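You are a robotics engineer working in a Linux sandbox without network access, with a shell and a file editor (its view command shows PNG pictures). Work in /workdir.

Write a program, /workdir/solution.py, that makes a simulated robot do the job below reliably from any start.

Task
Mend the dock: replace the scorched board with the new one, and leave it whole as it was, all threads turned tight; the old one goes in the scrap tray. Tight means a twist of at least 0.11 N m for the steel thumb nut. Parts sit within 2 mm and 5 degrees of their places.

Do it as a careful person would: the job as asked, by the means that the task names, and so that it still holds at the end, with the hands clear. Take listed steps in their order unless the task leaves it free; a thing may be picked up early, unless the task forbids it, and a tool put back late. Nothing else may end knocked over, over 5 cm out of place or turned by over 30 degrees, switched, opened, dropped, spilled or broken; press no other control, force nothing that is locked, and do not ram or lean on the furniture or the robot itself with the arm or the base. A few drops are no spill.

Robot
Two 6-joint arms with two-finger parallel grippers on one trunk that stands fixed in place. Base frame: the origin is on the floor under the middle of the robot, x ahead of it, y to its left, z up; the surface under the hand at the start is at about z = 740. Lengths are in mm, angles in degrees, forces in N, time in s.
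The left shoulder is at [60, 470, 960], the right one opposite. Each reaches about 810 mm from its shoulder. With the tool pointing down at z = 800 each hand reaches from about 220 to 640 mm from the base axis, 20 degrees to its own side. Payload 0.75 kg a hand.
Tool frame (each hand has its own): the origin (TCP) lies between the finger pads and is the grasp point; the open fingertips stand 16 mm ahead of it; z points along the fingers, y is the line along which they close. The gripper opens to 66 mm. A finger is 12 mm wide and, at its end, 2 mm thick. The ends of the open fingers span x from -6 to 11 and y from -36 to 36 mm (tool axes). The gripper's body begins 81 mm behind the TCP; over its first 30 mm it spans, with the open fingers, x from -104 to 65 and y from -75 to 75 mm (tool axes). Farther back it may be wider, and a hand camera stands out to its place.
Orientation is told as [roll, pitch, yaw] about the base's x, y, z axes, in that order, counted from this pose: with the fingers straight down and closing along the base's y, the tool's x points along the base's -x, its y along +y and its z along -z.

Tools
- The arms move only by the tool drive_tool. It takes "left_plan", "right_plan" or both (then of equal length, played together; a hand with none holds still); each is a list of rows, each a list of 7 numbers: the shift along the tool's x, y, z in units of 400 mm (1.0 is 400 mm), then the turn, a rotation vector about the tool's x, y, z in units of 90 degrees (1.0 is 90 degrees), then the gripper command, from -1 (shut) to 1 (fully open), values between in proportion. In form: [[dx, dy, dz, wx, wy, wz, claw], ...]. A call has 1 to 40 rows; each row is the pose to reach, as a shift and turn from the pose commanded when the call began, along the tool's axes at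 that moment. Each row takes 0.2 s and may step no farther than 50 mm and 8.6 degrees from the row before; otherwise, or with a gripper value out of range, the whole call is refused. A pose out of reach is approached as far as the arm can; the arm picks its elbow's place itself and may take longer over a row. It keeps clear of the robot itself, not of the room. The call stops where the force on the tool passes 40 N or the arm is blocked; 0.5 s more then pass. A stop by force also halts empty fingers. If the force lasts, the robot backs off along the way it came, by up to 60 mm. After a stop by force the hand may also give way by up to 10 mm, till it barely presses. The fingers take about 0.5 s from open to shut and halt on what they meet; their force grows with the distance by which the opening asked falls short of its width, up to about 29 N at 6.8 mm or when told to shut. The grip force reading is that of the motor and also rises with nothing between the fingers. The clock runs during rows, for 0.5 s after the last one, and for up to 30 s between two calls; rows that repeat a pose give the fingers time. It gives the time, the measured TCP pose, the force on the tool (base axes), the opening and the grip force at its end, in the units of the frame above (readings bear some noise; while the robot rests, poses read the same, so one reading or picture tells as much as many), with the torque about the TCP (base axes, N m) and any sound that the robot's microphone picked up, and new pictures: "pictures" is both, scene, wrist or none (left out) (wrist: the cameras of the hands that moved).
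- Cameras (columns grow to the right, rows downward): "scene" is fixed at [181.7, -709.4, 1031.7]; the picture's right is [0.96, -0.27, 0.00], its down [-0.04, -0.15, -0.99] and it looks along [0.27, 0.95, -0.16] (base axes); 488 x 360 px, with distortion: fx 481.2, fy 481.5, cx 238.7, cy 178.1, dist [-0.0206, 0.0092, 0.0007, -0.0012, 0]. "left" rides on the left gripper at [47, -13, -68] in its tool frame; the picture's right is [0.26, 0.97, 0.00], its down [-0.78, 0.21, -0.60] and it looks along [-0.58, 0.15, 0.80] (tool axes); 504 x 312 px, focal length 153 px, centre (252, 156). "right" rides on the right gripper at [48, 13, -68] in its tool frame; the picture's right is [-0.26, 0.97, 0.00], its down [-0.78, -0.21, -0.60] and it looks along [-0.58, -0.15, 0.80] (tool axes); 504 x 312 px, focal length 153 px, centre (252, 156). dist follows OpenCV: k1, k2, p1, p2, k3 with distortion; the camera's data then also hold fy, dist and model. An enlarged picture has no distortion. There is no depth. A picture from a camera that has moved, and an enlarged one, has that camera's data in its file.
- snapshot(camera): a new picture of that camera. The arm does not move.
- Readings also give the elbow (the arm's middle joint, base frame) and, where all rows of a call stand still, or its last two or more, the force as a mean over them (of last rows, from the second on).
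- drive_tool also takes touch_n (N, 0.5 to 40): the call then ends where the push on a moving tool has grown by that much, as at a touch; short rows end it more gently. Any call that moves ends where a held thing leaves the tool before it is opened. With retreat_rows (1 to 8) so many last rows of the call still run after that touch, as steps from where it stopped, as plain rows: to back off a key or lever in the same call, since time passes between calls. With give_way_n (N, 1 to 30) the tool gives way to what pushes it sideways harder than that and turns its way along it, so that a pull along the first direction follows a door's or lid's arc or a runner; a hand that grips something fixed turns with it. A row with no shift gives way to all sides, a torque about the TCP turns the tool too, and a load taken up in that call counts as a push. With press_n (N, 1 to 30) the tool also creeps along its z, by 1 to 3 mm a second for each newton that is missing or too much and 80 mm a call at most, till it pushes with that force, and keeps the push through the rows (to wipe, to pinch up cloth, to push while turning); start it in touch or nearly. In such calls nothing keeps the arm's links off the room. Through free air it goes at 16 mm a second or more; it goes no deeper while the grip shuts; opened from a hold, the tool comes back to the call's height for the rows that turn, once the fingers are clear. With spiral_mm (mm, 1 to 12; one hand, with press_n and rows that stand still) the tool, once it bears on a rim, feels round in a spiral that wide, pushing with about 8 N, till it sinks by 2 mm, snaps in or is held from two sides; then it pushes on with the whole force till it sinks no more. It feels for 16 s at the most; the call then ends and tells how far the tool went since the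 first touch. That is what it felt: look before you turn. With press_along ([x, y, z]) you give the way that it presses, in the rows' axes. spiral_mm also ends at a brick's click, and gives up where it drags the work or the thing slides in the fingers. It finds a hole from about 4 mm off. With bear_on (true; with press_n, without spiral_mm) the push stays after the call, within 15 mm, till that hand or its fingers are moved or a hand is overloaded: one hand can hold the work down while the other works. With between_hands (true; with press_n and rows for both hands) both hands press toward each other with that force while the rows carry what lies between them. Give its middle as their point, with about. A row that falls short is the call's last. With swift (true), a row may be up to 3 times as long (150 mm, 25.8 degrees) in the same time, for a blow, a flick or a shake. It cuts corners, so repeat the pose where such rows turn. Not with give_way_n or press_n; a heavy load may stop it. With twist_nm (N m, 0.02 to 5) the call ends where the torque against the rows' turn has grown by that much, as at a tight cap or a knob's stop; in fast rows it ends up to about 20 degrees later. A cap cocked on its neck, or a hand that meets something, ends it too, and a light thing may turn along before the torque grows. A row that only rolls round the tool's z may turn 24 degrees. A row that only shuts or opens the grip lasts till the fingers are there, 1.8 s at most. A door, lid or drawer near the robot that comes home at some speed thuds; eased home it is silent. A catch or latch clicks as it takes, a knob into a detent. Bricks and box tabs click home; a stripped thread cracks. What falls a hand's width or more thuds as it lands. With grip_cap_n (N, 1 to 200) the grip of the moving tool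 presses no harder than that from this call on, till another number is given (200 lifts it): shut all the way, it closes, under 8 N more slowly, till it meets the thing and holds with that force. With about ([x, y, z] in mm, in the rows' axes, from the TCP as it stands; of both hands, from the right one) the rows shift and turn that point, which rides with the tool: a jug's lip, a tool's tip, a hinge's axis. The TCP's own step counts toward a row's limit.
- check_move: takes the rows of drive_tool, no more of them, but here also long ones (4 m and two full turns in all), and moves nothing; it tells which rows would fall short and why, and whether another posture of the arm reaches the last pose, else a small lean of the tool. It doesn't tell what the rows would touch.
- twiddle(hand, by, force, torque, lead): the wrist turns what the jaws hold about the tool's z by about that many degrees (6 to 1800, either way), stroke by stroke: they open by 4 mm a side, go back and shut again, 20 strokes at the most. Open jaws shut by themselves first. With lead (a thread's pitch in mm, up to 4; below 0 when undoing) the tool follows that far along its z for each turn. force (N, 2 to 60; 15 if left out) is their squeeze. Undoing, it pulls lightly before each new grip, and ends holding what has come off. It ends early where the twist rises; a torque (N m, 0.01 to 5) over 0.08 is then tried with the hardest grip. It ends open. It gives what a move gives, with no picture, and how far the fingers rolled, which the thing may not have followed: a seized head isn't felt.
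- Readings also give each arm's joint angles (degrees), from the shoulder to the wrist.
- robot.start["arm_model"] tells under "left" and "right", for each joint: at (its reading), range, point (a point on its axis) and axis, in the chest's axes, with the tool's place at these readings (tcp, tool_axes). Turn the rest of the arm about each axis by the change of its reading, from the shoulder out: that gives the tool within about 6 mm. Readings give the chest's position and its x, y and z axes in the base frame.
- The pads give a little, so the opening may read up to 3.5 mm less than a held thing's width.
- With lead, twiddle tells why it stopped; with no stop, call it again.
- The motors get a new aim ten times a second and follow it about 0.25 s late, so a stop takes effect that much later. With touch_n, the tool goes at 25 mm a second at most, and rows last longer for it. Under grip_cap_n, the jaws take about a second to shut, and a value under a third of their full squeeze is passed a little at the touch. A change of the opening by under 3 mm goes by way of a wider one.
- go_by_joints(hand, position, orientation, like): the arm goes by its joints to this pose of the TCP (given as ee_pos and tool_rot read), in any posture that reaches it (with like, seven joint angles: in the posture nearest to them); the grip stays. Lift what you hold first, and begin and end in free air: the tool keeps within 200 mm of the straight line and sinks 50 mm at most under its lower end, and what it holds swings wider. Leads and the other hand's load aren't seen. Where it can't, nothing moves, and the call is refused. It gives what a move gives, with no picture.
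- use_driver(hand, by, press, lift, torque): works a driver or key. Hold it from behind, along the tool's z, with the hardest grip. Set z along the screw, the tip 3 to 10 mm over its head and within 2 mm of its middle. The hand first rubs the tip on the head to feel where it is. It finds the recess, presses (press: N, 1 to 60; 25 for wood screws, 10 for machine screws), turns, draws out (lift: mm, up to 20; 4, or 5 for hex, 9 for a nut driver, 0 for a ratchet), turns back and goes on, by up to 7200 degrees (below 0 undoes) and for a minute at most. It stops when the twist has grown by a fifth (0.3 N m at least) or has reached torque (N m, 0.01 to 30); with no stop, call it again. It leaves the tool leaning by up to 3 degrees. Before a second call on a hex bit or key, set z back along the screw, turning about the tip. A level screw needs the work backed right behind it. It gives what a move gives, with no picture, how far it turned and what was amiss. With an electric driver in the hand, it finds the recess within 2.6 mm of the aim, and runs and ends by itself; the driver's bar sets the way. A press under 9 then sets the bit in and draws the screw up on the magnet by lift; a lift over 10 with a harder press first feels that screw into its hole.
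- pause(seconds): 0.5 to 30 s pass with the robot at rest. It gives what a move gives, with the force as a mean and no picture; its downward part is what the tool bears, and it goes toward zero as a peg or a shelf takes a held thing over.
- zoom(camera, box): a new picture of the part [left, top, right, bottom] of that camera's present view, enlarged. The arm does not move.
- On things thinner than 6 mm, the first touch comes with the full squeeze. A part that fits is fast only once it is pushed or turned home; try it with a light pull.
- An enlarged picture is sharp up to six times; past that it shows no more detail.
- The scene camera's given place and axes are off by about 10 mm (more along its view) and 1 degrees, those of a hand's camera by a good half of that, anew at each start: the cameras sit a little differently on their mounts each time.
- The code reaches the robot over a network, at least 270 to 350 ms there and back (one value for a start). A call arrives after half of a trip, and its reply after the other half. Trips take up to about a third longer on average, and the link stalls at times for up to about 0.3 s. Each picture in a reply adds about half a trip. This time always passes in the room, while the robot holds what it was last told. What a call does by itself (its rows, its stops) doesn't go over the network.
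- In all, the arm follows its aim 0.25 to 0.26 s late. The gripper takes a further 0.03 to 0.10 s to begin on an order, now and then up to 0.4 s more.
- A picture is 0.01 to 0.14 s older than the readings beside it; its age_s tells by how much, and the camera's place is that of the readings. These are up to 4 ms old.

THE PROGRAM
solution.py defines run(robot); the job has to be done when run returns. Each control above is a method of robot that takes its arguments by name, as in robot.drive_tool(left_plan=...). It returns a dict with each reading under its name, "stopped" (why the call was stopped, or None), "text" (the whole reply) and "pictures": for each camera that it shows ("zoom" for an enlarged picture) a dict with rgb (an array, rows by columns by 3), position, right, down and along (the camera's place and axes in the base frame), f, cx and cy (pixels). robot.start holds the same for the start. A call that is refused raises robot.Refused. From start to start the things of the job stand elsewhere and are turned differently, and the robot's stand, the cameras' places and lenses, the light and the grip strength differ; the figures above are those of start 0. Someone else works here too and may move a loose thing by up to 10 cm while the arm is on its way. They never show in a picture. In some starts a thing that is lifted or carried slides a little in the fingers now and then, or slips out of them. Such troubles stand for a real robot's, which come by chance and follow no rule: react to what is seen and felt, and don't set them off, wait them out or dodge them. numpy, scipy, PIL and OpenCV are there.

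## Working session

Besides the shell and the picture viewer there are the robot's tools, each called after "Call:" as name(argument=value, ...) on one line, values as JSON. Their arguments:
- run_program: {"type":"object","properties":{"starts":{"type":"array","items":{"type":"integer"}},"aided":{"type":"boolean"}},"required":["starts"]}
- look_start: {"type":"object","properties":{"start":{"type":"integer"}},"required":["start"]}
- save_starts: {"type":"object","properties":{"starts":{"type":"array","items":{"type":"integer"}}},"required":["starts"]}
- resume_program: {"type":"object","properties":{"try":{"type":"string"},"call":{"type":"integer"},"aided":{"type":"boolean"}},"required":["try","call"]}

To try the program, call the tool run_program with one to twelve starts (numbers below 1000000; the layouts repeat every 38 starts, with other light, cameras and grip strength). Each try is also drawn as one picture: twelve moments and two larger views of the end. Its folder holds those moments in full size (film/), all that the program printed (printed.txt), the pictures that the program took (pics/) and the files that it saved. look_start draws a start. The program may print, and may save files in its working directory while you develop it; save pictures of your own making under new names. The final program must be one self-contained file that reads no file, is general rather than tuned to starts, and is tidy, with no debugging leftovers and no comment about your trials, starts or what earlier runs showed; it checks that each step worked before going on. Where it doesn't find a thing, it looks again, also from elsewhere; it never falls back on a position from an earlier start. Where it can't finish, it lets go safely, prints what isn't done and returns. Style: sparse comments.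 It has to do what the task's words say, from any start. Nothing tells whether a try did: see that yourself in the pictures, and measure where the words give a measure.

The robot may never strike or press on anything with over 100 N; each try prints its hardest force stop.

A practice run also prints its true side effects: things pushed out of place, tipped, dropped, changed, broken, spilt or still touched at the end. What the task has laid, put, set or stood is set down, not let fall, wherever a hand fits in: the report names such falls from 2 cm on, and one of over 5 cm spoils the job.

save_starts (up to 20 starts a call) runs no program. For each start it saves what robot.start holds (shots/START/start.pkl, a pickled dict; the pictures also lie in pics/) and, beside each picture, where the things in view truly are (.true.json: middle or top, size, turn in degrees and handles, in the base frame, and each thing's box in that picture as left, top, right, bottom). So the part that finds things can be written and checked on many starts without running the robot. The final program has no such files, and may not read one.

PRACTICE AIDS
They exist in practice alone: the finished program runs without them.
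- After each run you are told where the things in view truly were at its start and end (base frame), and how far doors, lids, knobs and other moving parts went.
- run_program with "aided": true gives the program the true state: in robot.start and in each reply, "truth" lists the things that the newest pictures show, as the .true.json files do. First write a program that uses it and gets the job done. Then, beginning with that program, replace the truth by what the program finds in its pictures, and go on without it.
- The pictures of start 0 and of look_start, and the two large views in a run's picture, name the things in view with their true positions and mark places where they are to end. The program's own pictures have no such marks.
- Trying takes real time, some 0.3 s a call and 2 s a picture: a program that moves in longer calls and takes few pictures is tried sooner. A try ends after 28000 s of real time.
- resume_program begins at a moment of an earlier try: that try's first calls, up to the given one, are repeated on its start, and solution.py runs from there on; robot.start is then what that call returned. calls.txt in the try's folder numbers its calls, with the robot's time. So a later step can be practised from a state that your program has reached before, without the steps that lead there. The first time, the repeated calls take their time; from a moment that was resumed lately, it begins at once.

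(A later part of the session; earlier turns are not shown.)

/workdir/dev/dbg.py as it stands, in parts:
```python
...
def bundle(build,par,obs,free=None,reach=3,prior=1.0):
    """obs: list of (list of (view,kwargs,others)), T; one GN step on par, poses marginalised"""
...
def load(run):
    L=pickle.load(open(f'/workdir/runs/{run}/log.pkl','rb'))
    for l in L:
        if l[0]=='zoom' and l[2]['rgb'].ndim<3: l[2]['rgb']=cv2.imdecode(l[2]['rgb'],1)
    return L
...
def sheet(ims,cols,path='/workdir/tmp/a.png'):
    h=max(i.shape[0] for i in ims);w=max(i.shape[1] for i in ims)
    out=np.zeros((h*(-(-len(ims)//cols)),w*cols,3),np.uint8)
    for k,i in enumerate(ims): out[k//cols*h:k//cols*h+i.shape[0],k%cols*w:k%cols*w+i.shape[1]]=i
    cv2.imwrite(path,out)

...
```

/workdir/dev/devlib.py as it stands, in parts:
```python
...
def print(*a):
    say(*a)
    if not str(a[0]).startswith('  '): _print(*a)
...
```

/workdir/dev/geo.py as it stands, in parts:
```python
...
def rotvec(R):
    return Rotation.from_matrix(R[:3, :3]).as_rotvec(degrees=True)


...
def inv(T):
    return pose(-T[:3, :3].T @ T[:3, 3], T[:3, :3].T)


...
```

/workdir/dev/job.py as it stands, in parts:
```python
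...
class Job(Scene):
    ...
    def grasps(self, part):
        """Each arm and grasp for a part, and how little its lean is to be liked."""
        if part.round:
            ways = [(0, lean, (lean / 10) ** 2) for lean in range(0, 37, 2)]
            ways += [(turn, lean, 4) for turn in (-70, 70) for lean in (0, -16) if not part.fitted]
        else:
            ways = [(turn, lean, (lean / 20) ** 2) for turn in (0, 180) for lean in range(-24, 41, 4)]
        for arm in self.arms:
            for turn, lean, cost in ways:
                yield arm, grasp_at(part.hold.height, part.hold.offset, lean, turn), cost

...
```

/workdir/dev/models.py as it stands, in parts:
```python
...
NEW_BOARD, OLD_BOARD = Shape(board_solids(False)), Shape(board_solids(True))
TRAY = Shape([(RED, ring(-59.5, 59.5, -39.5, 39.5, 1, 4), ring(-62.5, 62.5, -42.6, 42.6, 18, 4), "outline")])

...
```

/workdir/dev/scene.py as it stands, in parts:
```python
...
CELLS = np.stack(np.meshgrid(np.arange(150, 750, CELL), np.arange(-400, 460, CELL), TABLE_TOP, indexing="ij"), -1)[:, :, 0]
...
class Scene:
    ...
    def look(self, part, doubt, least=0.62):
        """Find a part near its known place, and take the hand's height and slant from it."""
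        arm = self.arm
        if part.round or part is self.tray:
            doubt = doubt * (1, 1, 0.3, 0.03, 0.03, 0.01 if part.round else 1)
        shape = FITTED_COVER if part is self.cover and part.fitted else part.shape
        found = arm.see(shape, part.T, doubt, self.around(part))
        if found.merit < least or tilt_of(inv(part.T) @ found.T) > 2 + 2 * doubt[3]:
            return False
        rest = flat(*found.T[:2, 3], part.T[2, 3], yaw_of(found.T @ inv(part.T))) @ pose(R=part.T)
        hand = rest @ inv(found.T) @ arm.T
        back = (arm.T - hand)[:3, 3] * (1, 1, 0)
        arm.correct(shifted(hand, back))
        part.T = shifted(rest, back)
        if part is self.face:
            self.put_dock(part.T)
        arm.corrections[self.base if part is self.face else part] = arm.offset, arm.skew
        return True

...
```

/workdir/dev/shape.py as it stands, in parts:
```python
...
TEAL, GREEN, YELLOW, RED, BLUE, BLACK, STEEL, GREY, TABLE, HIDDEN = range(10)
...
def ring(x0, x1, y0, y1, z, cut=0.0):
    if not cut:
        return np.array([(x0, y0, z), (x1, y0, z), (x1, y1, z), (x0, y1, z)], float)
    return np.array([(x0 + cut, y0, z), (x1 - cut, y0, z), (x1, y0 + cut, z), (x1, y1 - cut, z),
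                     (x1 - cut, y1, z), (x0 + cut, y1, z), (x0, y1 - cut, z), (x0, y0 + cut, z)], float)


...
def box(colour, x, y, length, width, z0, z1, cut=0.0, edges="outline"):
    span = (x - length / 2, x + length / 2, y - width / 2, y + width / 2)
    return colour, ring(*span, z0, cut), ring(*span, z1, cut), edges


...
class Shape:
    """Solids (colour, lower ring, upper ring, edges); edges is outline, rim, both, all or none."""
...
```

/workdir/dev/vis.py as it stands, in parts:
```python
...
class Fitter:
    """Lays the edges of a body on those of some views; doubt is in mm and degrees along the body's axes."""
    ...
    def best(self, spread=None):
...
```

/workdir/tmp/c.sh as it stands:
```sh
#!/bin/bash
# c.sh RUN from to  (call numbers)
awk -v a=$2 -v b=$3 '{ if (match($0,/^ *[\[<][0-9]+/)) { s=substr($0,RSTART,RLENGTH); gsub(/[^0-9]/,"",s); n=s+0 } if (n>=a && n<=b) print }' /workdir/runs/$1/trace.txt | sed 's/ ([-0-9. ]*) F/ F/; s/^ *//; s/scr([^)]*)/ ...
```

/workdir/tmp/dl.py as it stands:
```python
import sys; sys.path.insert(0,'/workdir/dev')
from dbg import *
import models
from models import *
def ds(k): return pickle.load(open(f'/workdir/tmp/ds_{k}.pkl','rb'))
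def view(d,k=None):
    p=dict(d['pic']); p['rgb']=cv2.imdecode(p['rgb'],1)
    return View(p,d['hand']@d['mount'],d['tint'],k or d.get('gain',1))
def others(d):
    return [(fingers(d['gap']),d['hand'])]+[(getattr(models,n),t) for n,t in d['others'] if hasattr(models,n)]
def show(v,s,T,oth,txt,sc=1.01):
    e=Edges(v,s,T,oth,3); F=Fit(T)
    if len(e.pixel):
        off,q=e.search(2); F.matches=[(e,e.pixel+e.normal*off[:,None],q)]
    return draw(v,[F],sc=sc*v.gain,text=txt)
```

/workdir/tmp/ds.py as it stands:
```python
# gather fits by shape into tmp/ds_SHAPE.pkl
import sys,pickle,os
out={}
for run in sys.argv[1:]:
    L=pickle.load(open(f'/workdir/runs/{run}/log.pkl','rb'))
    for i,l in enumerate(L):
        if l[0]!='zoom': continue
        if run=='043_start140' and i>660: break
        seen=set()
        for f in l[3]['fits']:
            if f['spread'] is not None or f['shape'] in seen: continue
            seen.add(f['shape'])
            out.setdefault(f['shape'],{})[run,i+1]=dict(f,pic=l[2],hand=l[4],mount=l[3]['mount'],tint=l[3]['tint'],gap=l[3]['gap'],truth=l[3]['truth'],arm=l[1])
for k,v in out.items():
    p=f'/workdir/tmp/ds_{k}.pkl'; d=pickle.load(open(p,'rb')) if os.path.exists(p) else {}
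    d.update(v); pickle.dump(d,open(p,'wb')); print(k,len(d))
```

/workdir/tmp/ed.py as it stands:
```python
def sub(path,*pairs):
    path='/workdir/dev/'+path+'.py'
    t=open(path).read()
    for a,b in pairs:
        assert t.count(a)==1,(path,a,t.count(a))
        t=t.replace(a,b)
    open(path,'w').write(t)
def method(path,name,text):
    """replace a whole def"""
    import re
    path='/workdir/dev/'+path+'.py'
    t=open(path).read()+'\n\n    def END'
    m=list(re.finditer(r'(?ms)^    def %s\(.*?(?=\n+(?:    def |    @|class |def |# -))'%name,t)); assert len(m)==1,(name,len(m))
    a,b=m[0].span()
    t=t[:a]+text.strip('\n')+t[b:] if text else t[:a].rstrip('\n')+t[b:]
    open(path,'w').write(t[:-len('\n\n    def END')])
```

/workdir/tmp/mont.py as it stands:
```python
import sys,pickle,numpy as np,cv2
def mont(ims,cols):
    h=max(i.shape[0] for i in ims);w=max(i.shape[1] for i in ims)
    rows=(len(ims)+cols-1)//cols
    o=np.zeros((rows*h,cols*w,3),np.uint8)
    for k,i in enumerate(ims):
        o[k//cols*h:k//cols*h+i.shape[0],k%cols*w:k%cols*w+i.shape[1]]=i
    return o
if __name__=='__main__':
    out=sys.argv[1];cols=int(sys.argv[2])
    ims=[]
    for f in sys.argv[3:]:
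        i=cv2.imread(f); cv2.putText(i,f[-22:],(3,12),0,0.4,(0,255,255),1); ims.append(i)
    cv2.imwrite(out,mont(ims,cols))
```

View /workdir/tmp/a.png

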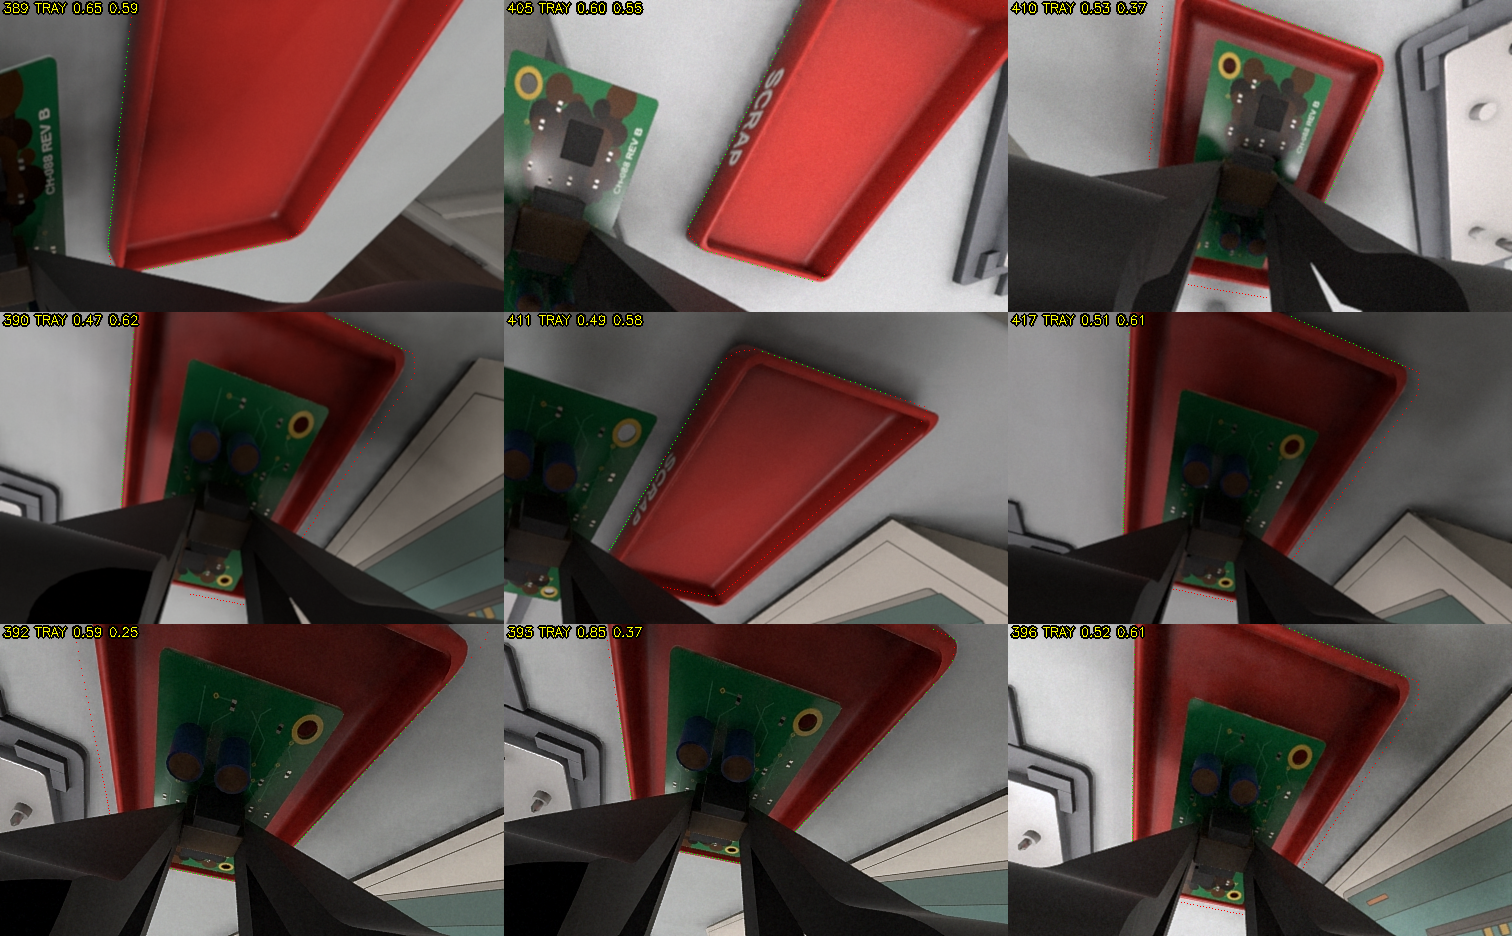

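```bash
cd /workdir/tmp; rm ds_*.pkl; python3 ds.py $(cd ../runs; ls -d 048* 053*); cat > v12.py <<'E'
from dl import *
import multiprocessing as mp,time
cv2.setNumThreads(1)
D=ds('TRAY'); S=TRAY
def one(k):
    d=D[k]; v=view(d); oth=others(d)
    doubt=np.array(d['doubt'])/(1,1,0.3,0.03,0.03,1)*(1,1,1.5,1,1,1)
    F=Fitter([v],[S],d['T'],oth,doubt).best()
    return k,F.T,F.score,F.support
if __name__=='__main__':
    R=mp.Pool(2).map(one,list(D)); ims=[]
    for k,T,a,b in R:
        d=D[k]
        print(k,d['doubt'][0],'%.2f %.2f > %.2f %.2f'%(d['score'],d['support'],a,b),(T-d['T'])[:3,3].round(1),rotvec(T@inv(d['T'])).round(1))
        if 2*a+b<2.6: ims.append(show(view(d),S,T,others(d),'%s %d'%k))
    if ims: sheet(ims[:9],3)
E
python3 v12.py
```

```text
FITTED_COVER 286
TRAY 52
NEW_BOARD 134
NUT 535
COVER 152
BASE 114
OLD_BOARD 57
('048_start157', 49) 12.0 0.99 0.97 > 0.99 0.97 [ 7.2  3.4 -0.4] [0.  0.3 0.9]
('048_start157', 398) 12.0 0.76 0.78 > 0.86 0.88 [ 5. -2.  3.] [-0.2  0.6 -0.8]
('048_start157', 402) 6.0 0.97 0.98 > 1.00 1.00 [-3.4  2.9 -3.1] [-0.1  0.2  1. ]
('048_start160', 48) 12.0 1.00 1.00 > 1.00 1.00 [-3.7 -0.7 -0.8] [ 0.2 -0.1 -1.4]
('048_start160', 389) 12.0 0.65 0.59 > 0.96 0.93 [-7.7 -5.5  5.5] [ 0.2  0.7 -0.7]
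('048_start160', 393) 6.0 0.93 0.77 > 0.97 0.68 [-1.1  2.6  1.5] [ 0.   0.3 -0.1]
('048_start171', 49) 12.0 1.00 1.00 > 1.00 1.00 [ 3.4 -1.4  0.8] [ 0.6 -0.3  0.4]
('048_start171', 405) 12.0 0.60 0.55 > 0.96 0.88 [-3.9  7.2  8.9] [ 0.8 -1.2  0.1]
('048_start171', 406) 24.0 0.82 0.80 > 0.93 0.86 [-4.1  7.4  9. ] [ 1.1 -1.2  0.3]
('048_start171', 410) 6.0 0.53 0.37 > 0.93 0.96 [ 1.6 -5.1 -5.9] [ 0.4 -0.7  0.8]
('048_start171', 411) 12.0 0.73 0.90 > 0.98 0.99 [ 1.7 -5.  -6.2] [ 0.7 -1.4  0.8]
('048_start178', 51) 12.0 1.00 0.99 > 1.00 0.99 [1.9 2.  0.4] [-0.3 -0.3  0.5]
('048_start178', 386) 12.0 0.94 0.89 > 0.96 0.90 [-3.6 -0.1  5.3] [ 0.  -0.1  0.3]
('048_start178', 390) 6.0 0.47 0.62 > 0.98 0.95 [ 4.4  1.2 -4.9] [-0.3 -0.1 -0.2]
('048_start178', 391) 12.0 0.97 0.95 > 0.98 0.94 [ 4.4  1.2 -5.1] [-0.4 -0.2 -0.1]
('048_start186', 48) 12.0 0.91 0.80 > 0.75 0.50 [ 0.2 -2.2  2.1] [-0.8 -3.   0.4]
('048_start186', 391) 12.0 0.79 0.62 > 0.86 0.64 [0.  1.6 1.6] [-0.3 -1.4 -0.2]
('048_start186', 395) 6.0 0.81 0.82 > 0.80 0.81 [ 3.7  2.  -1.1] [-0.2 -0.  -0.3]
('048_start188', 50) 12.0 0.99 0.98 > 1.00 1.00 [-1.2 -3.5  1.6] [-1.   0.5  0.1]
('048_start188', 384) 12.0 0.82 0.86 > 0.83 0.85 [-2.4  4.4  2.8] [-0.3 -0.3  0.1]
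('048_start188', 388) 6.0 0.71 0.61 > 0.99 0.98 [ 2.5 -2.2 -2.8] [-0.8 -0.1 -0.2]
('053_start1000', 55) 12.0 0.87 0.67 > 0.80 0.54 [7.3 8.8 1.6] [ 0.  -1.6  1.4]
('053_start1000', 391) 12.0 0.69 0.52 > 0.96 0.92 [-4.7 -2.4  6.5] [ 0.  -0.5  0.4]
('053_start1000', 395) 6.0 1.00 1.00 > 1.00 1.00 [-4.  -1.   0.1] [-0.2 -0.1 -0.7]
('053_start153', 50) 12.0 0.70 0.29 > 0.81 0.55 [15.   6.1  0.5] [-0.4 -1.5  1.3]
('053_start153', 51) 24.0 0.81 0.72 > 0.80 0.74 [14.2  6.1  1.2] [-1.1 -4.   0.9]
('053_start153', 411) 12.0 0.49 0.58 > 0.94 0.88 [-1.5 -1.3 11.6] [-1.3 -0.5  0.5]
('053_start153', 412) 24.0 0.71 0.71 > 0.95 0.88 [-1.3 -1.2 11.4] [-1.2 -0.6  0.5]
('053_start153', 417) 6.0 0.51 0.61 > 0.93 0.95 [ 2.1 -0.7 -4.5] [-0.9  0.  -0.8]
('053_start153', 418) 12.0 0.66 0.62 > 0.99 0.98 [ 2.1 -0.8 -4.5] [-1.5 -0.5 -0.8]
('053_start155', 51) 12.0 0.96 0.94 > 0.97 0.95 [4.8 4.4 1. ] [-0.2 -0.4 -0.6]
('053_start155', 382) 12.0 0.76 0.79 > 0.80 0.84 [-1.6 -1.   3.3] [ 0.3 -0.1 -0.2]
('053_start155', 386) 6.0 0.62 0.65 > 1.00 1.00 [ 2.8  0.7 -3.8] [ 0.1 -0.   0.3]
('053_start159', 50) 12.0 0.74 0.33 > 0.89 0.75 [-0.7  1.9  1.4] [ 0.5 -0.9  0.6]
('053_start159', 51) 24.0 0.80 0.48 > 0.91 0.78 [-0.8  1.8  1.4] [ 0.1 -1.7  0.3]
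('053_start159', 384) 12.0 0.82 0.85 > 0.80 0.84 [-3.2 -2.6  4.1] [ 0.  -0.3 -0.1]
('053_start159', 389) 6.0 0.54 0.61 > 0.99 0.98 [ 3.5  1.8 -5.2] [0.1 0.  0.2]
('053_start159', 390) 12.0 1.00 1.00 > 0.99 0.97 [ 3.4  1.8 -5.2] [0.2 0.  0.2]
('053_start162', 50) 12.0 0.65 0.66 > 0.87 0.80 [1.6 3.6 1.7] [ 1.4 -2.4  0.6]
('053_start162', 380) 12.0 0.86 0.91 > 0.98 0.95 [-0.9  2.9  5.9] [ 0.  -0.3  0. ]
('053_start162', 384) 6.0 0.96 0.98 > 0.98 0.95 [ 1.8 -1.2 -0.6] [-0.6 -0.1 -0.2]
('053_start163', 48) 12.0 0.77 0.81 > 0.88 0.74 [0.5 1.1 5. ] [ 0.3 -1.   0.2]
('053_start163', 388) 12.0 0.93 0.79 > 0.93 0.79 [-0.6  1.4  0.2] [-0.  -0.7 -0.2]
('053_start163', 392) 6.0 0.59 0.25 > 0.95 0.50 [ 5.5 -3.3 -3.2] [-0.7 -0.1 -0.2]
('053_start163', 393) 12.0 0.85 0.37 > 0.96 0.86 [ 6.  -6.2 -3.7] [ 0.2 -0.3 -0.3]
('053_start166', 54) 12.0 0.98 0.95 > 0.99 0.97 [-2.  -6.2  0.5] [ 0.3 -0.3  0. ]
('053_start166', 392) 12.0 0.84 0.90 > 0.81 0.86 [-3.2 -0.5  3.4] [-0.1 -0.2 -0.3]
('053_start166', 396) 6.0 0.52 0.61 > 0.99 0.98 [ 3.6 -0.4 -4.2] [-0.1 -0.1  0. ]
('053_start166', 397) 12.0 0.99 0.97 > 0.99 0.98 [ 3.7 -0.4 -4.2] [-0.2 -0.3  0. ]
('053_start169', 55) 12.0 0.99 0.98 > 1.00 0.99 [ 3.3  2.2 -1.1] [-0.5  0.2 -0.2]
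('053_start169', 396) 12.0 0.89 0.86 > 0.95 0.88 [ 3.8 -2.1  5.1] [-0.1  0.2  0.9]
('053_start169', 400) 6.0 0.99 0.98 > 0.98 0.97 [-3.1  3.9 -0.7] [ 0.2 -0.1  0.1]
```

```bash
cd /workdir/tmp; cat > v13.py <<'E'
from dl import *
D=ds('TRAY')
def build(a,b,c,d,z0,z1,k0,k1):
    return Shape([(RED, ring(-a, a, -b, b, z0, k0), ring(-c, c, -d, d, z1, k1), "outline")])
par=dict(a=59.5,b=39.5,c=62.5,d=42.5,z0=0.5,z1=19.5,k0=4,k1=4)
obs=[]
for k,d in D.items():
    v=view(d); oth=others(d)
    F=Fitter([v],[build(**par)],d['T'],oth,(12,12,9,1.5,1.5,5)).best()
    obs.append(dict(views=[(v,{},oth)],T=F.T,k=k,T0=d['T'],prior=[1e-3,1e-3,1e-2,1,1,1e-3]))
for it in range(8):
    par=bundle(build,par,obs,['a','b','c','z0','k0','k1'],reach=5 if it<4 else 3); print(par)
ims=[]
for o in sorted(obs,key=lambda o:o['score'])[:9]:
    v,_,oth=o['views'][0]; ims.append(show(v,build(**par),o['T'],oth,'%s %d %.2f'%(*o['k'],o['score'])))
print([round((o['T']-o['T0'])[2,3],1) for o in obs])
sheet(ims,3)
E
python3 v13.py
```

```text
rms 0.390 score 0.945
{'a': 60.791, 'b': 40.201, 'c': 62.166, 'd': 42.5, 'z0': 1.032, 'z1': 19.5, 'k0': 4.015, 'k1': 3.981}
rms 0.375 score 0.953
{'a': 61.714, 'b': 41.066, 'c': 62.207, 'd': 42.5, 'z0': 1.367, 'z1': 19.5, 'k0': 3.932, 'k1': 3.964}
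rms 0.327 score 0.962
{'a': 62.158, 'b': 41.482, 'c': 62.323, 'd': 42.5, 'z0': 1.306, 'z1': 19.5, 'k0': 3.984, 'k1': 3.917}
rms 0.304 score 0.969
{'a': 62.327, 'b': 41.652, 'c': 62.37, 'd': 42.5, 'z0': 1.315, 'z1': 19.5, 'k0': 3.949, 'k1': 3.859}
rms 0.256 score 0.972
{'a': 62.41, 'b': 41.746, 'c': 62.376, 'd': 42.5, 'z0': 1.415, 'z1': 19.5, 'k0': 3.993, 'k1': 3.842}
rms 0.253 score 0.972
{'a': 62.453, 'b': 41.846, 'c': 62.398, 'd': 42.5, 'z0': 1.588, 'z1': 19.5, 'k0': 4.017, 'k1': 3.823}
rms 0.251 score 0.972
{'a': 62.465, 'b': 41.874, 'c': 62.402, 'd': 42.5, 'z0': 1.646, 'z1': 19.5, 'k0': 4.039, 'k1': 3.816}
rms 0.251 score 0.972
{'a': 62.481, 'b': 41.911, 'c': 62.411, 'd': 42.5, 'z0': 1.69, 'z1': 19.5, 'k0': 4.062, 'k1': 3.798}
[np.float64(-1.6), np.float64(-1.7), np.float64(-4.5), np.float64(-2.1), np.float64(0.7), np.float64(0.2), np.float64(-0.5), np.float64(4.1), np.float64(3.8), np.float64(-7.6), np.float64(-7.6), np.float64(-0.9), np.float64(0.4), np.float64(-6.3), np.float64(-6.4), np.float64(-0.5), np.float64(-0.8), np.float64(-2.4), np.float64(0.3), np.float64(-2.4), np.float64(-4.1), np.float64(-0.1), np.float64(1.4), np.float64(-1.1), np.float64(-1.1), np.float64(-1.0), np.float64(6.2), np.float64(6.2), np.float64(-5.9), np.float64(-6.0), np.float64(-0.5), np.float64(-2.1), np.float64(-5.1), np.float64(-0.5), np.float64(-0.5), np.float64(-1.3), np.float64(-6.5), np.float64(-6.4), np.float64(-1.3), np.float64(0.4), np.float64(-1.9), np.float64(0.6), np.float64(-4.0), np.float64(-4.7), np.float64(-4.6), np.float64(-0.9), np.float64(-1.8), np.float64(-5.7), np.float64(-5.6), np.float64(-2.5), np.float64(0.4), np.float64(-1.9)]
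```

View /workdir/tmp/a.png

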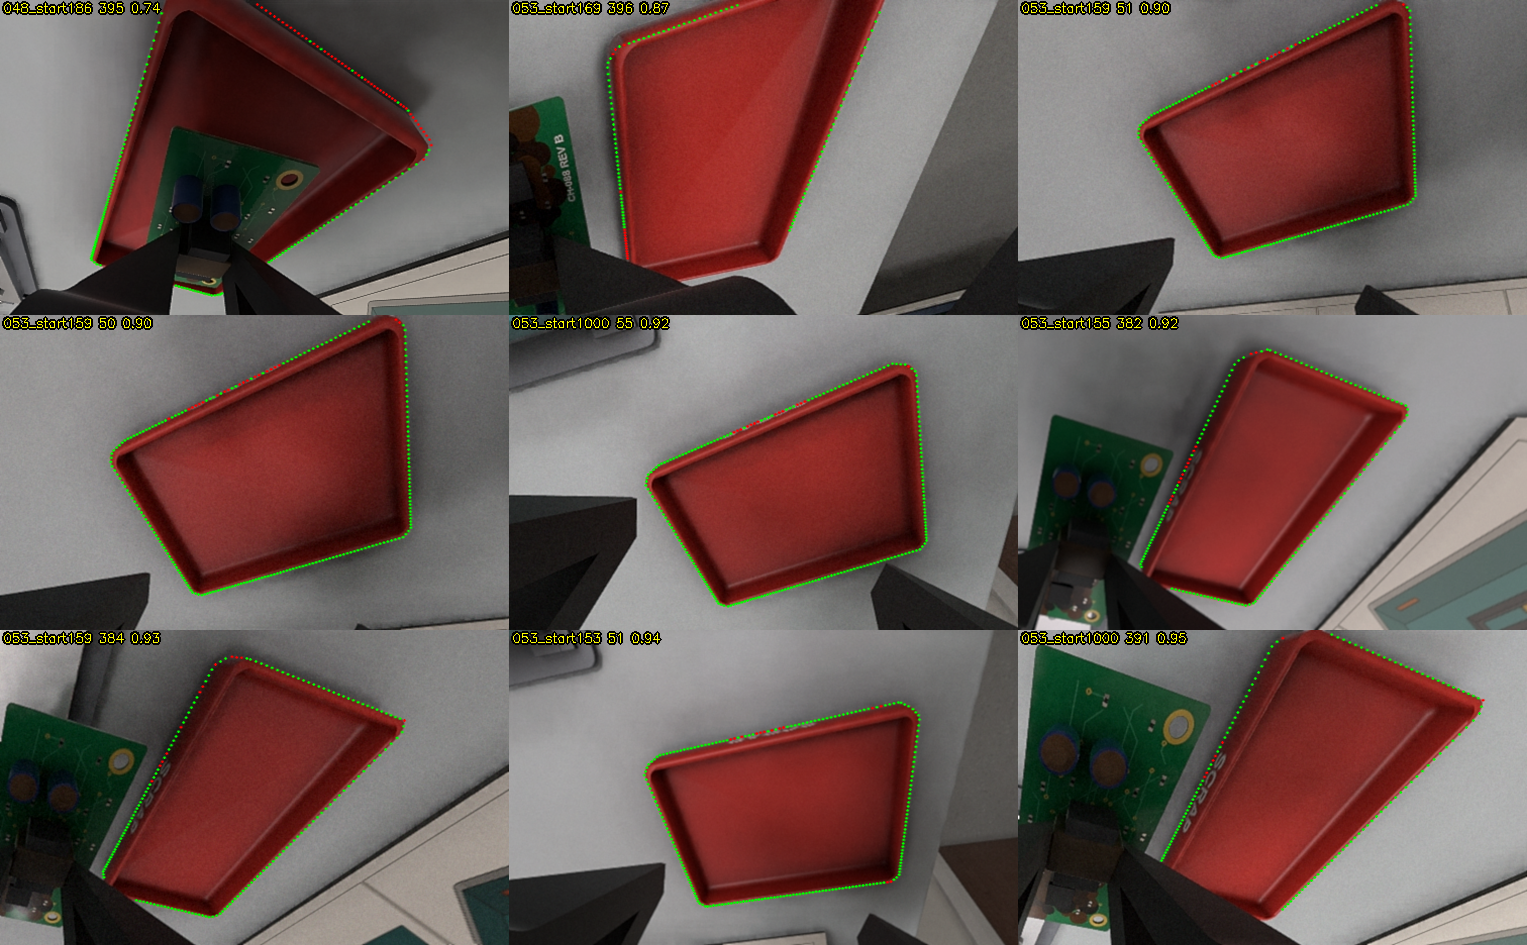

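```bash
cd /workdir/tmp; python3 - <<'E'
from ed import *
sub('models',('TRAY = Shape([(RED, ring(-59.5, 59.5, -39.5, 39.5, 1, 4), ring(-62.5, 62.5, -42.6, 42.6, 18, 4), "outline")])','TRAY = Shape([box(RED, 0, 0, 124.9, 84.7, 2, 19.5, 4)])'))
sub('scene',('''        if part.round or part is self.tray:
            doubt = doubt * (1, 1, 0.3, 0.03, 0.03, 0.01 if part.round else 1)
''','''        if part.round:
            doubt = doubt * (1, 1, 0.3, 0.03, 0.03, 0.01)
'''))
E
cd ..; ls runs/052_start1000/pics | grep png | sed -n 20,46p | tr '\n' ' '; tmp/c.sh 053_start153 336 375 190 | grep -v "<352>"; python3 tmp/mont.py tmp/a.png 4 runs/052_start1000/pics/{330,332,334,338,349,352,356,359,377,378,380,383,386,393,395,399}_zoom.png
```

```text
038_zoom.png 043_zoom.png 045_zoom.png 048_zoom.png 049_zoom.png 050_zoom.png 052_zoom.png 055_zoom.png 057_zoom.png 058_zoom.png 061_zoom.png 062_zoom.png 064_zoom.png 065_zoom.png 068_zoom.png 071_zoom.png 075_zoom.png 077_zoom.png 162_zoom.png 165_zoom.png 167_zoom.png 193_zoom.png 196_zoom.png 198_zoom.png 201_zoom.png 214_zoom.png 219_zoom.png [336] 521.0 l (481.0 86.8 772.7) e(0.7 -1.2 1.5) F(1.5 -1.1 2.5) Tz -0.03 q7 -58.5 gap 66.0
[337] 522.2 l (480.6 87.4 768.2) e(0.3 -0.6 1.0) F(1.5 -1.1 0.9) Tz 0.0 q7 -58.6 gap 66.0
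[338] 524.2 l (480.5 88.1 767.5) e(0.2 0.1 0.3) F(-1.1 0.7 5.0) Tz -0.06 q7 -58.8 gap 55.4
[339] 525.2 l (480.4 88.2 767.7) e(0.2 -0.5 0.5) F(-1.8 2.6 -0.1) Tz -0.06 q7 -58.7 gap 55.4
[340] 526.5 l (480.5 89.0 768.1) e(0.1 0.7 -1.1) F(1.8 -1.4 -2.3) Tz -0.05 q7 -58.7 gap 55.4
[341] 527.7 l (480.4 89.3 768.6) e(0.0 1.1 -2.6) F(1.9 -0.7 -4.2) Tz -0.06 q7 -58.3 gap 55.4
[342] 529.0 l (481.7 88.5 772.5) e(1.3 0.3 -0.7) F(6.7 -5.7 -3.3) Tz -0.06 q7 -58.0 gap 55.4
[343] 530.2 l (480.4 89.3 773.2) e(0.0 1.0 -2.0) F(0.1 -1.7 -4.7) Tz -0.06 q7 -58.1 gap 55.4
[344] 531.6 l (480.8 89.0 775.4) e(0.5 0.7 -1.8) F(3.6 -2.5 -4.2) Tz 0.04 q7 -58.3 gap 55.4
[345] 532.8 l (480.5 88.5 776.5) e(0.2 0.3 -2.7) F(4.1 -2.6 -4.0) Tz -0.04 q7 -58.2 gap 55.4
[346] 534.0 l (480.7 88.7 778.3) e(0.4 0.5 -2.9) F(4.5 -2.5 -4.3) Tz -0.05 q7 -58.2 gap 55.4
[347] 536.6 l (481.2 86.2 818.0) e(0.9 -2.0 -5.5) F(1.6 -0.9 0.8) Tz 0.0 q7 -57.0 gap 0.0 stopped in row 8: the held thing left the tool
Trying again: the left arm fell short (stopped in row 8: the held thing left the tool; the commanded pose is now the measured one).
TRUE new(372 216 748;71,0) cov(462 94 774;-90,21) ste(309 273 745;-40,0) ste(452 272 745;-28,0) bas(480 95 766;-90,0) 
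STATE 347 4 536.6
TRUE new(372 216 748;71,0) cov(462 94 774;-90,21) ste(309 273 745;-40,0) ste(452 272 745;-28,0) bas(480 95 766;-90,0) 
[348] 537.8 l (481.0 86.5 817.5) e(-0.2 0.3 -0.5) F(-2.4 3.0 0.7) Tz 0.03 q7 -57.0 gap 0.0
[349] 539.5 l (480.5 86.4 817.3) e(-0.7 0.2 -0.7) F(-1.9 0.7 0.8) Tz 0.03 q7 -57.0 gap 65.6
[350] 540.5 l (480.6 87.2 816.8) e(0.1 0.8 -0.5) F(-3.4 1.8 -0.9) Tz 0.03 q7 -57.0 gap 65.6
plan cover left cost 1.7 lean 0 [326.  32. 740.] -90 True
[353] 549.1 l (444.0 106.1 842.0) e(0.4 -1.4 -1.3) F(4.1 -4.8 -0.4) Tz 0.07 q7 -33.5 gap 65.6
<354> COVER 0.91 0.90 at (468.0 102.1 752.5) -88.7 tilt 21.9 moved (-0.8 10.8 -5.6) (2.5 0.5 1.4)
[355] 551.1 l (461.4 93.9 813.2) e(-2.5 0.4 -2.8) F(-4.2 5.8 -0.2) Tz -0.04 q7 -32.4 gap 65.6
[356] 552.9 l (464.3 91.4 795.0) e(0.4 -2.2 1.9) F(1.9 -0.7 1.3) Tz 0.07 q7 -31.0 gap 65.6
<357> COVER 0.98 0.94 at (468.2 97.5 757.9) -88.0 tilt 21.7 moved (-0.8 -0.0 -0.3) (0.3 0.5 0.2)
[358] 555.2 l (457.6 93.9 784.5) e(0.9 0.9 -3.3) F(2.2 -1.3 2.0) Tz 0.03 q7 -30.1 gap 65.6
[359] 556.5 l (456.5 94.6 782.3) e(-1.7 1.5 -1.8) F(-3.4 4.4 0.9) Tz -0.03 q7 -30.2 gap 65.6
<360> COVER 0.95 0.94 at (468.4 97.5 758.3) -87.9 tilt 22.1 moved (-0.2 0.2 0.2) (-0.1 0.1 0.0)
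[361] 558.2 l (456.2 94.8 780.9) e(-2.2 1.5 -2.3) F(-1.8 3.7 2.1) Tz -0.01 q7 -30.2 gap 65.6
[362] 559.3 l (456.8 94.2 781.5) e(-1.6 0.8 -1.6) F(-2.5 0.9 -1.3) Tz -0.01 q7 -30.5 gap 65.6
[363] 560.5 l (457.5 94.9 781.5) e(-1.0 1.5 -1.6) F(-2.0 0.5 -1.3) Tz 0.02 q7 -30.8 gap 65.6
[364] 561.5 l (458.3 93.3 781.9) e(-0.1 0.0 -1.3) F(0.4 -0.5 -0.9) Tz 0.05 q7 -30.8 gap 65.6
[365] 563.2 l (462.2 93.1 773.9) e(0.3 -0.3 -1.0) F(-3.7 5.3 1.1) Tz 0.0 q7 -30.4 gap 65.6
[366] 564.4 l (463.2 94.0 771.7) e(-0.1 0.4 0.5) F(-4.3 3.8 2.5) Tz 0.05 q7 -30.4 gap 65.6
[367] 565.9 l (465.5 92.2 771.9) e(2.1 -1.3 0.8) F(-1.9 2.0 1.7) Tz 0.05 q7 -30.1 gap 55.2
[368] 569.2 l (464.2 94.5 831.4) e(0.8 0.9 -0.5) F(1.0 -0.3 -4.4) Tz -0.01 q7 -33.9 gap 55.2
<369> COVER 0.97 0.94 at (468.2 98.9 818.6) -88.0 tilt 21.9 moved (0.1 0.1 -0.4) (-0.1 -0.2 0.4)
plan cover left cost 1.1 lean 0 [326.  32. 740.] -90 True
[370] 571.1 l (463.9 95.0 833.5) e(0.8 0.8 -1.1) F(0.1 0.5 -3.4) Tz -0.04 q7 -34.4 gap 55.2
[371] 573.2 l (425.5 27.9 818.4) e(-0.6 1.2 -3.9) F(-7.4 7.8 -1.0) Tz 0.0 q7 -44.8 gap 55.2
bare 26 0
[373] 575.7 l (325.1 25.0 821.8) e(-0.9 -1.7 -0.5) F(4.9 -6.4 -2.2) Tz 0.02 q7 -36.8 gap 55.2
[374] 578.2 l (325.2 25.2 780.2) e(-0.8 -1.5 -0.1) F(-0.2 -0.3 1.4) Tz -0.01 q7 -37.2 gap 55.2
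<375> COVER 0.99 0.95 at (324.2 29.2 765.6) -90.0 tilt 0.2 moved (-0.0 0.0 -0.0) (-0.0 0.0 -0.0)
```

View /workdir/tmp/a.png

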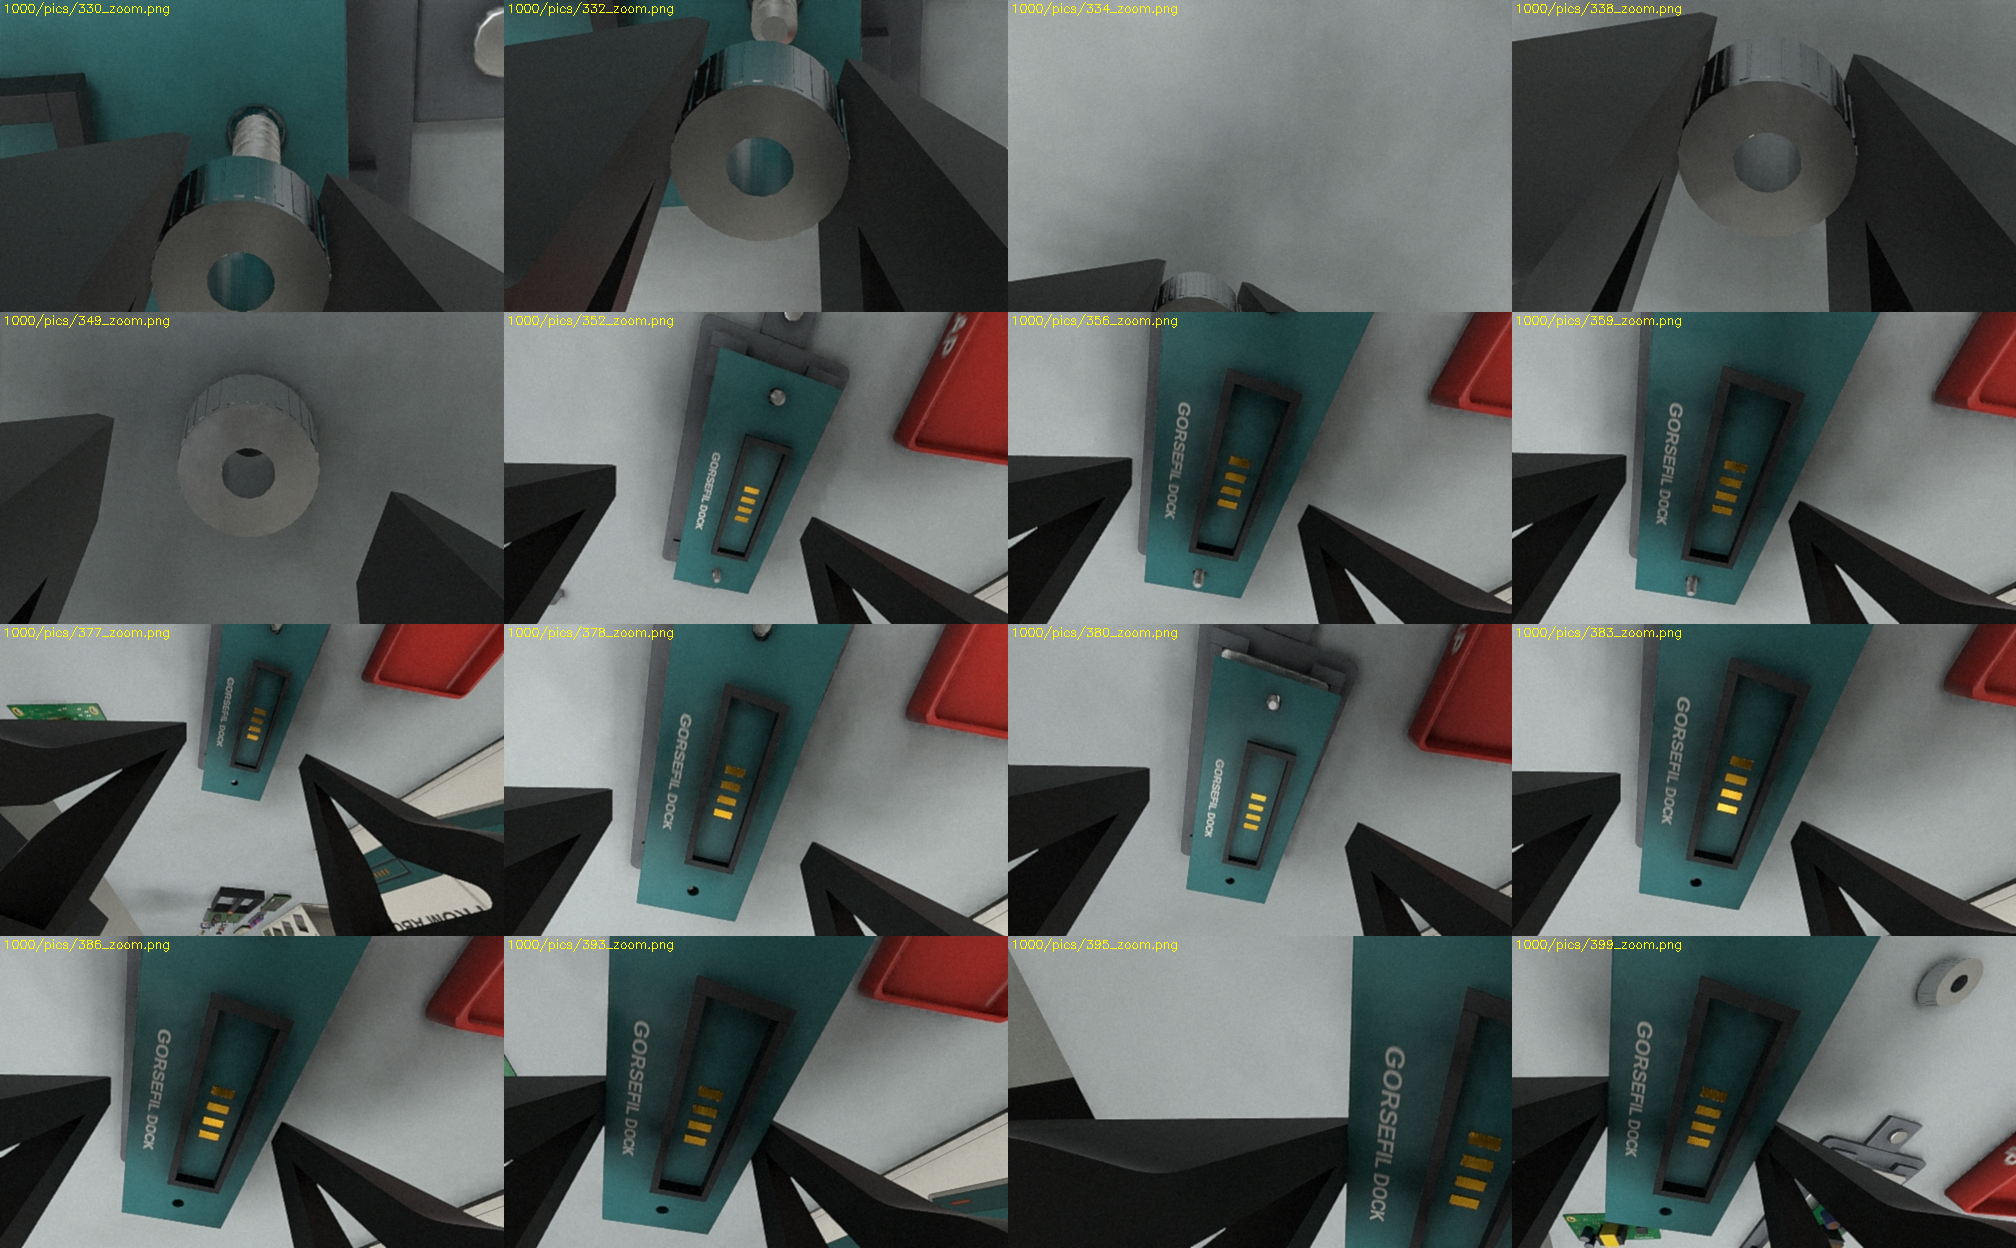

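```bash
cd /workdir; grep -l "not where" runs/*/trace.txt; for r in $(grep -l "not where" runs/04[0-9]*/trace.txt runs/05*/trace.txt); do echo $r; grep "not where\|TRUE" $r | grep -B1 -A1 "not where" | cut -c1-170 | head -4; done; cd dev; python3 - <<'E'
import pickle,numpy as np
from scene import *
import glob
ims=[]
for r in ['053_start162','053_start169','053_start155','048_start171','048_start160','048_start188']:
    f=sorted(glob.glob(f'../runs/{r}/state_*.pkl'))[0]
    st=pickle.load(open(f,'rb')); fr=st['free']
    c=CELLS[fr]; print(r,c.min(0),c.max(0))
    ims.append(cv2.resize(np.pad(fr[::-1,::-1]*200,1,constant_values=90).astype(np.uint8),None,fx=2,fy=2))
cv2.imwrite('../tmp/a.png',np.vstack([np.hstack(ims[:3]),np.hstack(ims[3:])]))
E
cat ../tmp/p1.py
```

```text
runs/027_start0/trace.txt
runs/039_start19/trace.txt
runs/040_start35/trace.txt
runs/043_start129/trace.txt
runs/043_start148/trace.txt
runs/053_start162/trace.txt
runs/040_start35/trace.txt
      TRUE new(481 45 765;-90,0) cov(340 -161 756;-89,0) ste(308 69 745;-57,0) ste(481 210 745;-31,0) bas(481 45 766;-90,0) scr(358 168 750;-53,0)
Trying again: the cover was not where it had been.
      TRUE new(481 45 765;-90,0) cov(384 -239 756;-89,0) ste(308 69 745;-57,0) ste(481 210 745;-31,0) bas(481 45 766;-90,0) scr(358 168 750;-53,0)
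runs/043_start129/trace.txt
      TRUE new(430 -4 765;-91,0) cov(430 -5 768;-91,0) ste(431 50 784;-130,0) ste(383 -137 745;-100,0) bas(430 -5 766;-91,0) scr(531 131 750;-84,0)
Trying again: the thumb nut was not where it had been.
      TRUE new(430 -4 765;-91,0) cov(430 -5 768;-91,0) ste(431 50 784;-130,0) ste(383 -137 745;-100,0) bas(430 -5 766;-91,0) scr(531 131 750;-84,0)
      TRUE new(430 -4 765;-91,0) cov(430 -5 768;-91,0) ste(431 50 784;-130,0) ste(383 -137 745;-100,0) bas(430 -5 766;-91,0) scr(531 131 750;-84,0)
runs/043_start148/trace.txt
      TRUE new(384 -70 748;88,0) cov(349 152 756;-92,0) ste(444 218 745;-34,0) ste(471 -119 745;-52,0) sco(480 46 776;-89,1) bas(480 45 766;-90,0) scr(612 166 750;-94,0)
Trying again: the scorched board was not where it had been.
      TRUE new(384 -70 748;88,0) cov(349 152 756;-92,0) ste(444 218 745;-34,0) ste(471 -119 745;-52,0) sco(614 163 752;-84,0) scr(612 166 750;-94,0) bas(480 45 766;-90,0)
runs/053_start162/trace.txt
      TRUE new(380 95 765;-90,0) cov(261 191 756;-91,0) ste(276 16 745;-64,0) ste(358 256 745;-36,0) sco(516 101 752;-84,0) bas(380 95 766;-90,0) scr(513 102 750;-84,0)
Trying again: the cover was not where it had been.
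      TRUE new(380 96 765;-90,0) cov(230 138 756;-90,0) ste(276 16 745;-64,0) ste(358 256 745;-36,0) bas(380 95 766;-90,0) scr(513 102 750;-84,0)
053_start162 [ 186. -400.  740.] [746. 336. 740.]
053_start169 [ 202. -400.  740.] [746. 232. 740.]
053_start155 [ 190. -400.  740.] [746. 372. 740.]
048_start171 [ 310. -400.  740.] [746. 140. 740.]
048_start160 [ 262. -400.  740.] [746. 180. 740.]
048_start188 [ 190. -400.  740.] [746. 324. 740.]
import sys,pickle,json,glob,time,copy; sys.path.insert(0,'/workdir')
import solution as S
from solution import *
S.print=lambda *a: None
print=S._print
class R:
    Refused=Exception
def make(s):
    r=R(); r.start=pickle.load(open(f'/workdir/shots/{s}/start.pkl','rb'))
    th={}
    for f in glob.glob(f'/workdir/shots/{s}/pics/*.true.json'):
        for t in json.load(open(f))['things']:
            if 'centre' in t: th[t['name']]=t
    j=Job(r); j.arm=j.arms[1]; c=th['dock cover']['centre']
    j.put_dock(flat(*c[:2],752,-90))
    j.new.T=flat(*th['new board']['centre'][:2],740,th['new board']['yaw']); j.tray.T=flat(*th['scrap tray']['centre'][:2],740,th['scrap tray']['yaw'])
    j.table=(CELLS[...,0]>c[0]-200)&(CELLS[...,0]<c[0]+150)&(CELLS[...,1]<c[1]+220)&(CELLS[...,1]>c[1]-400)
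    j.free=j.table&~j.new.covers(j.new.T,CELLS,8)&~j.tray.covers(j.tray.T,CELLS,15)&~j.base.covers(j.base.T,CELLS,(38,25))
    return j,c
def go(j,c,part,place):
    line=''
    for k in range(4):
        m=j.best_move(part,place)
        if m.arm is None: return line+' FAIL'
        j.arm=m.arm; part.T=m.target; part.fitted=m.final and place is j.base
        line+=' %s%s%.0f/%.1f'%('| ' if k==0 else '',m.arm.name[0].upper(),180-tilt_of(m.grasp),m.cost)+('(%d,%d)'%tuple(m.target[:2,3]-c[:2]) if not(place and m.final) else '')
        if m.final: return line
    return line+' LOOP'
if __name__=='__main__':
  rng=np.random.default_rng(1)
  for s in map(int,sys.argv[1:]):
    j,c=make(s); t0=time.time(); ok=j.choose_berth(); t1=time.time(); line=''; extra=''
    for n,(part,place) in enumerate([(j.nuts[0],None),(j.nuts[1],None),(j.cover,None),(j.old,j.tray),(j.new,j.base),(j.cover,j.base),(j.nuts[1],j.base),(j.nuts[0],j.base)]):
        if n==3: j.berth=None
        if n>=4:
            keep=[(p.T,p.fitted) for p in j.parts],j.arm
            for rep in range(6 if n<6 else 2):
                for _ in range(200):
                    a=rng.uniform(0,6.28); T=shifted(part.T,rng.uniform(50,100)*np.array([np.cos(a),np.sin(a),0]))
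                    cells=part.covers(T,CELLS,12)
                    if j.table[cells].all() and not any(o.covers(o.T,CELLS[cells],12 if o is j.base else 0).any() for o in j.resting(part)): break
                else: continue
                part.T=T; d=min(norm((T[:3,3]-a.shoulder)[:2]) for a in j.arms)
                l=go(j,c,part,place)
                if 'FAIL' in l and part is j.new and j.choose_berth(): l=go(j,c,j.cover,None)+go(j,c,part,place); extra+=' (re-berth)'
                if 'FAIL' in l or 'LOOP' in l: extra+=' [%s %d,%d d%d%s]'%(part.name,*T[:2,3],d,l)
                for p,k in zip(j.parts,keep[0]): p.T,p.fitted=k
                j.arm=keep[1]; j.berth=None
        line+=go(j,c,part,place)
    print(s,'%.1fs'%(t1-t0),ok,line,extra,flush=True)
```

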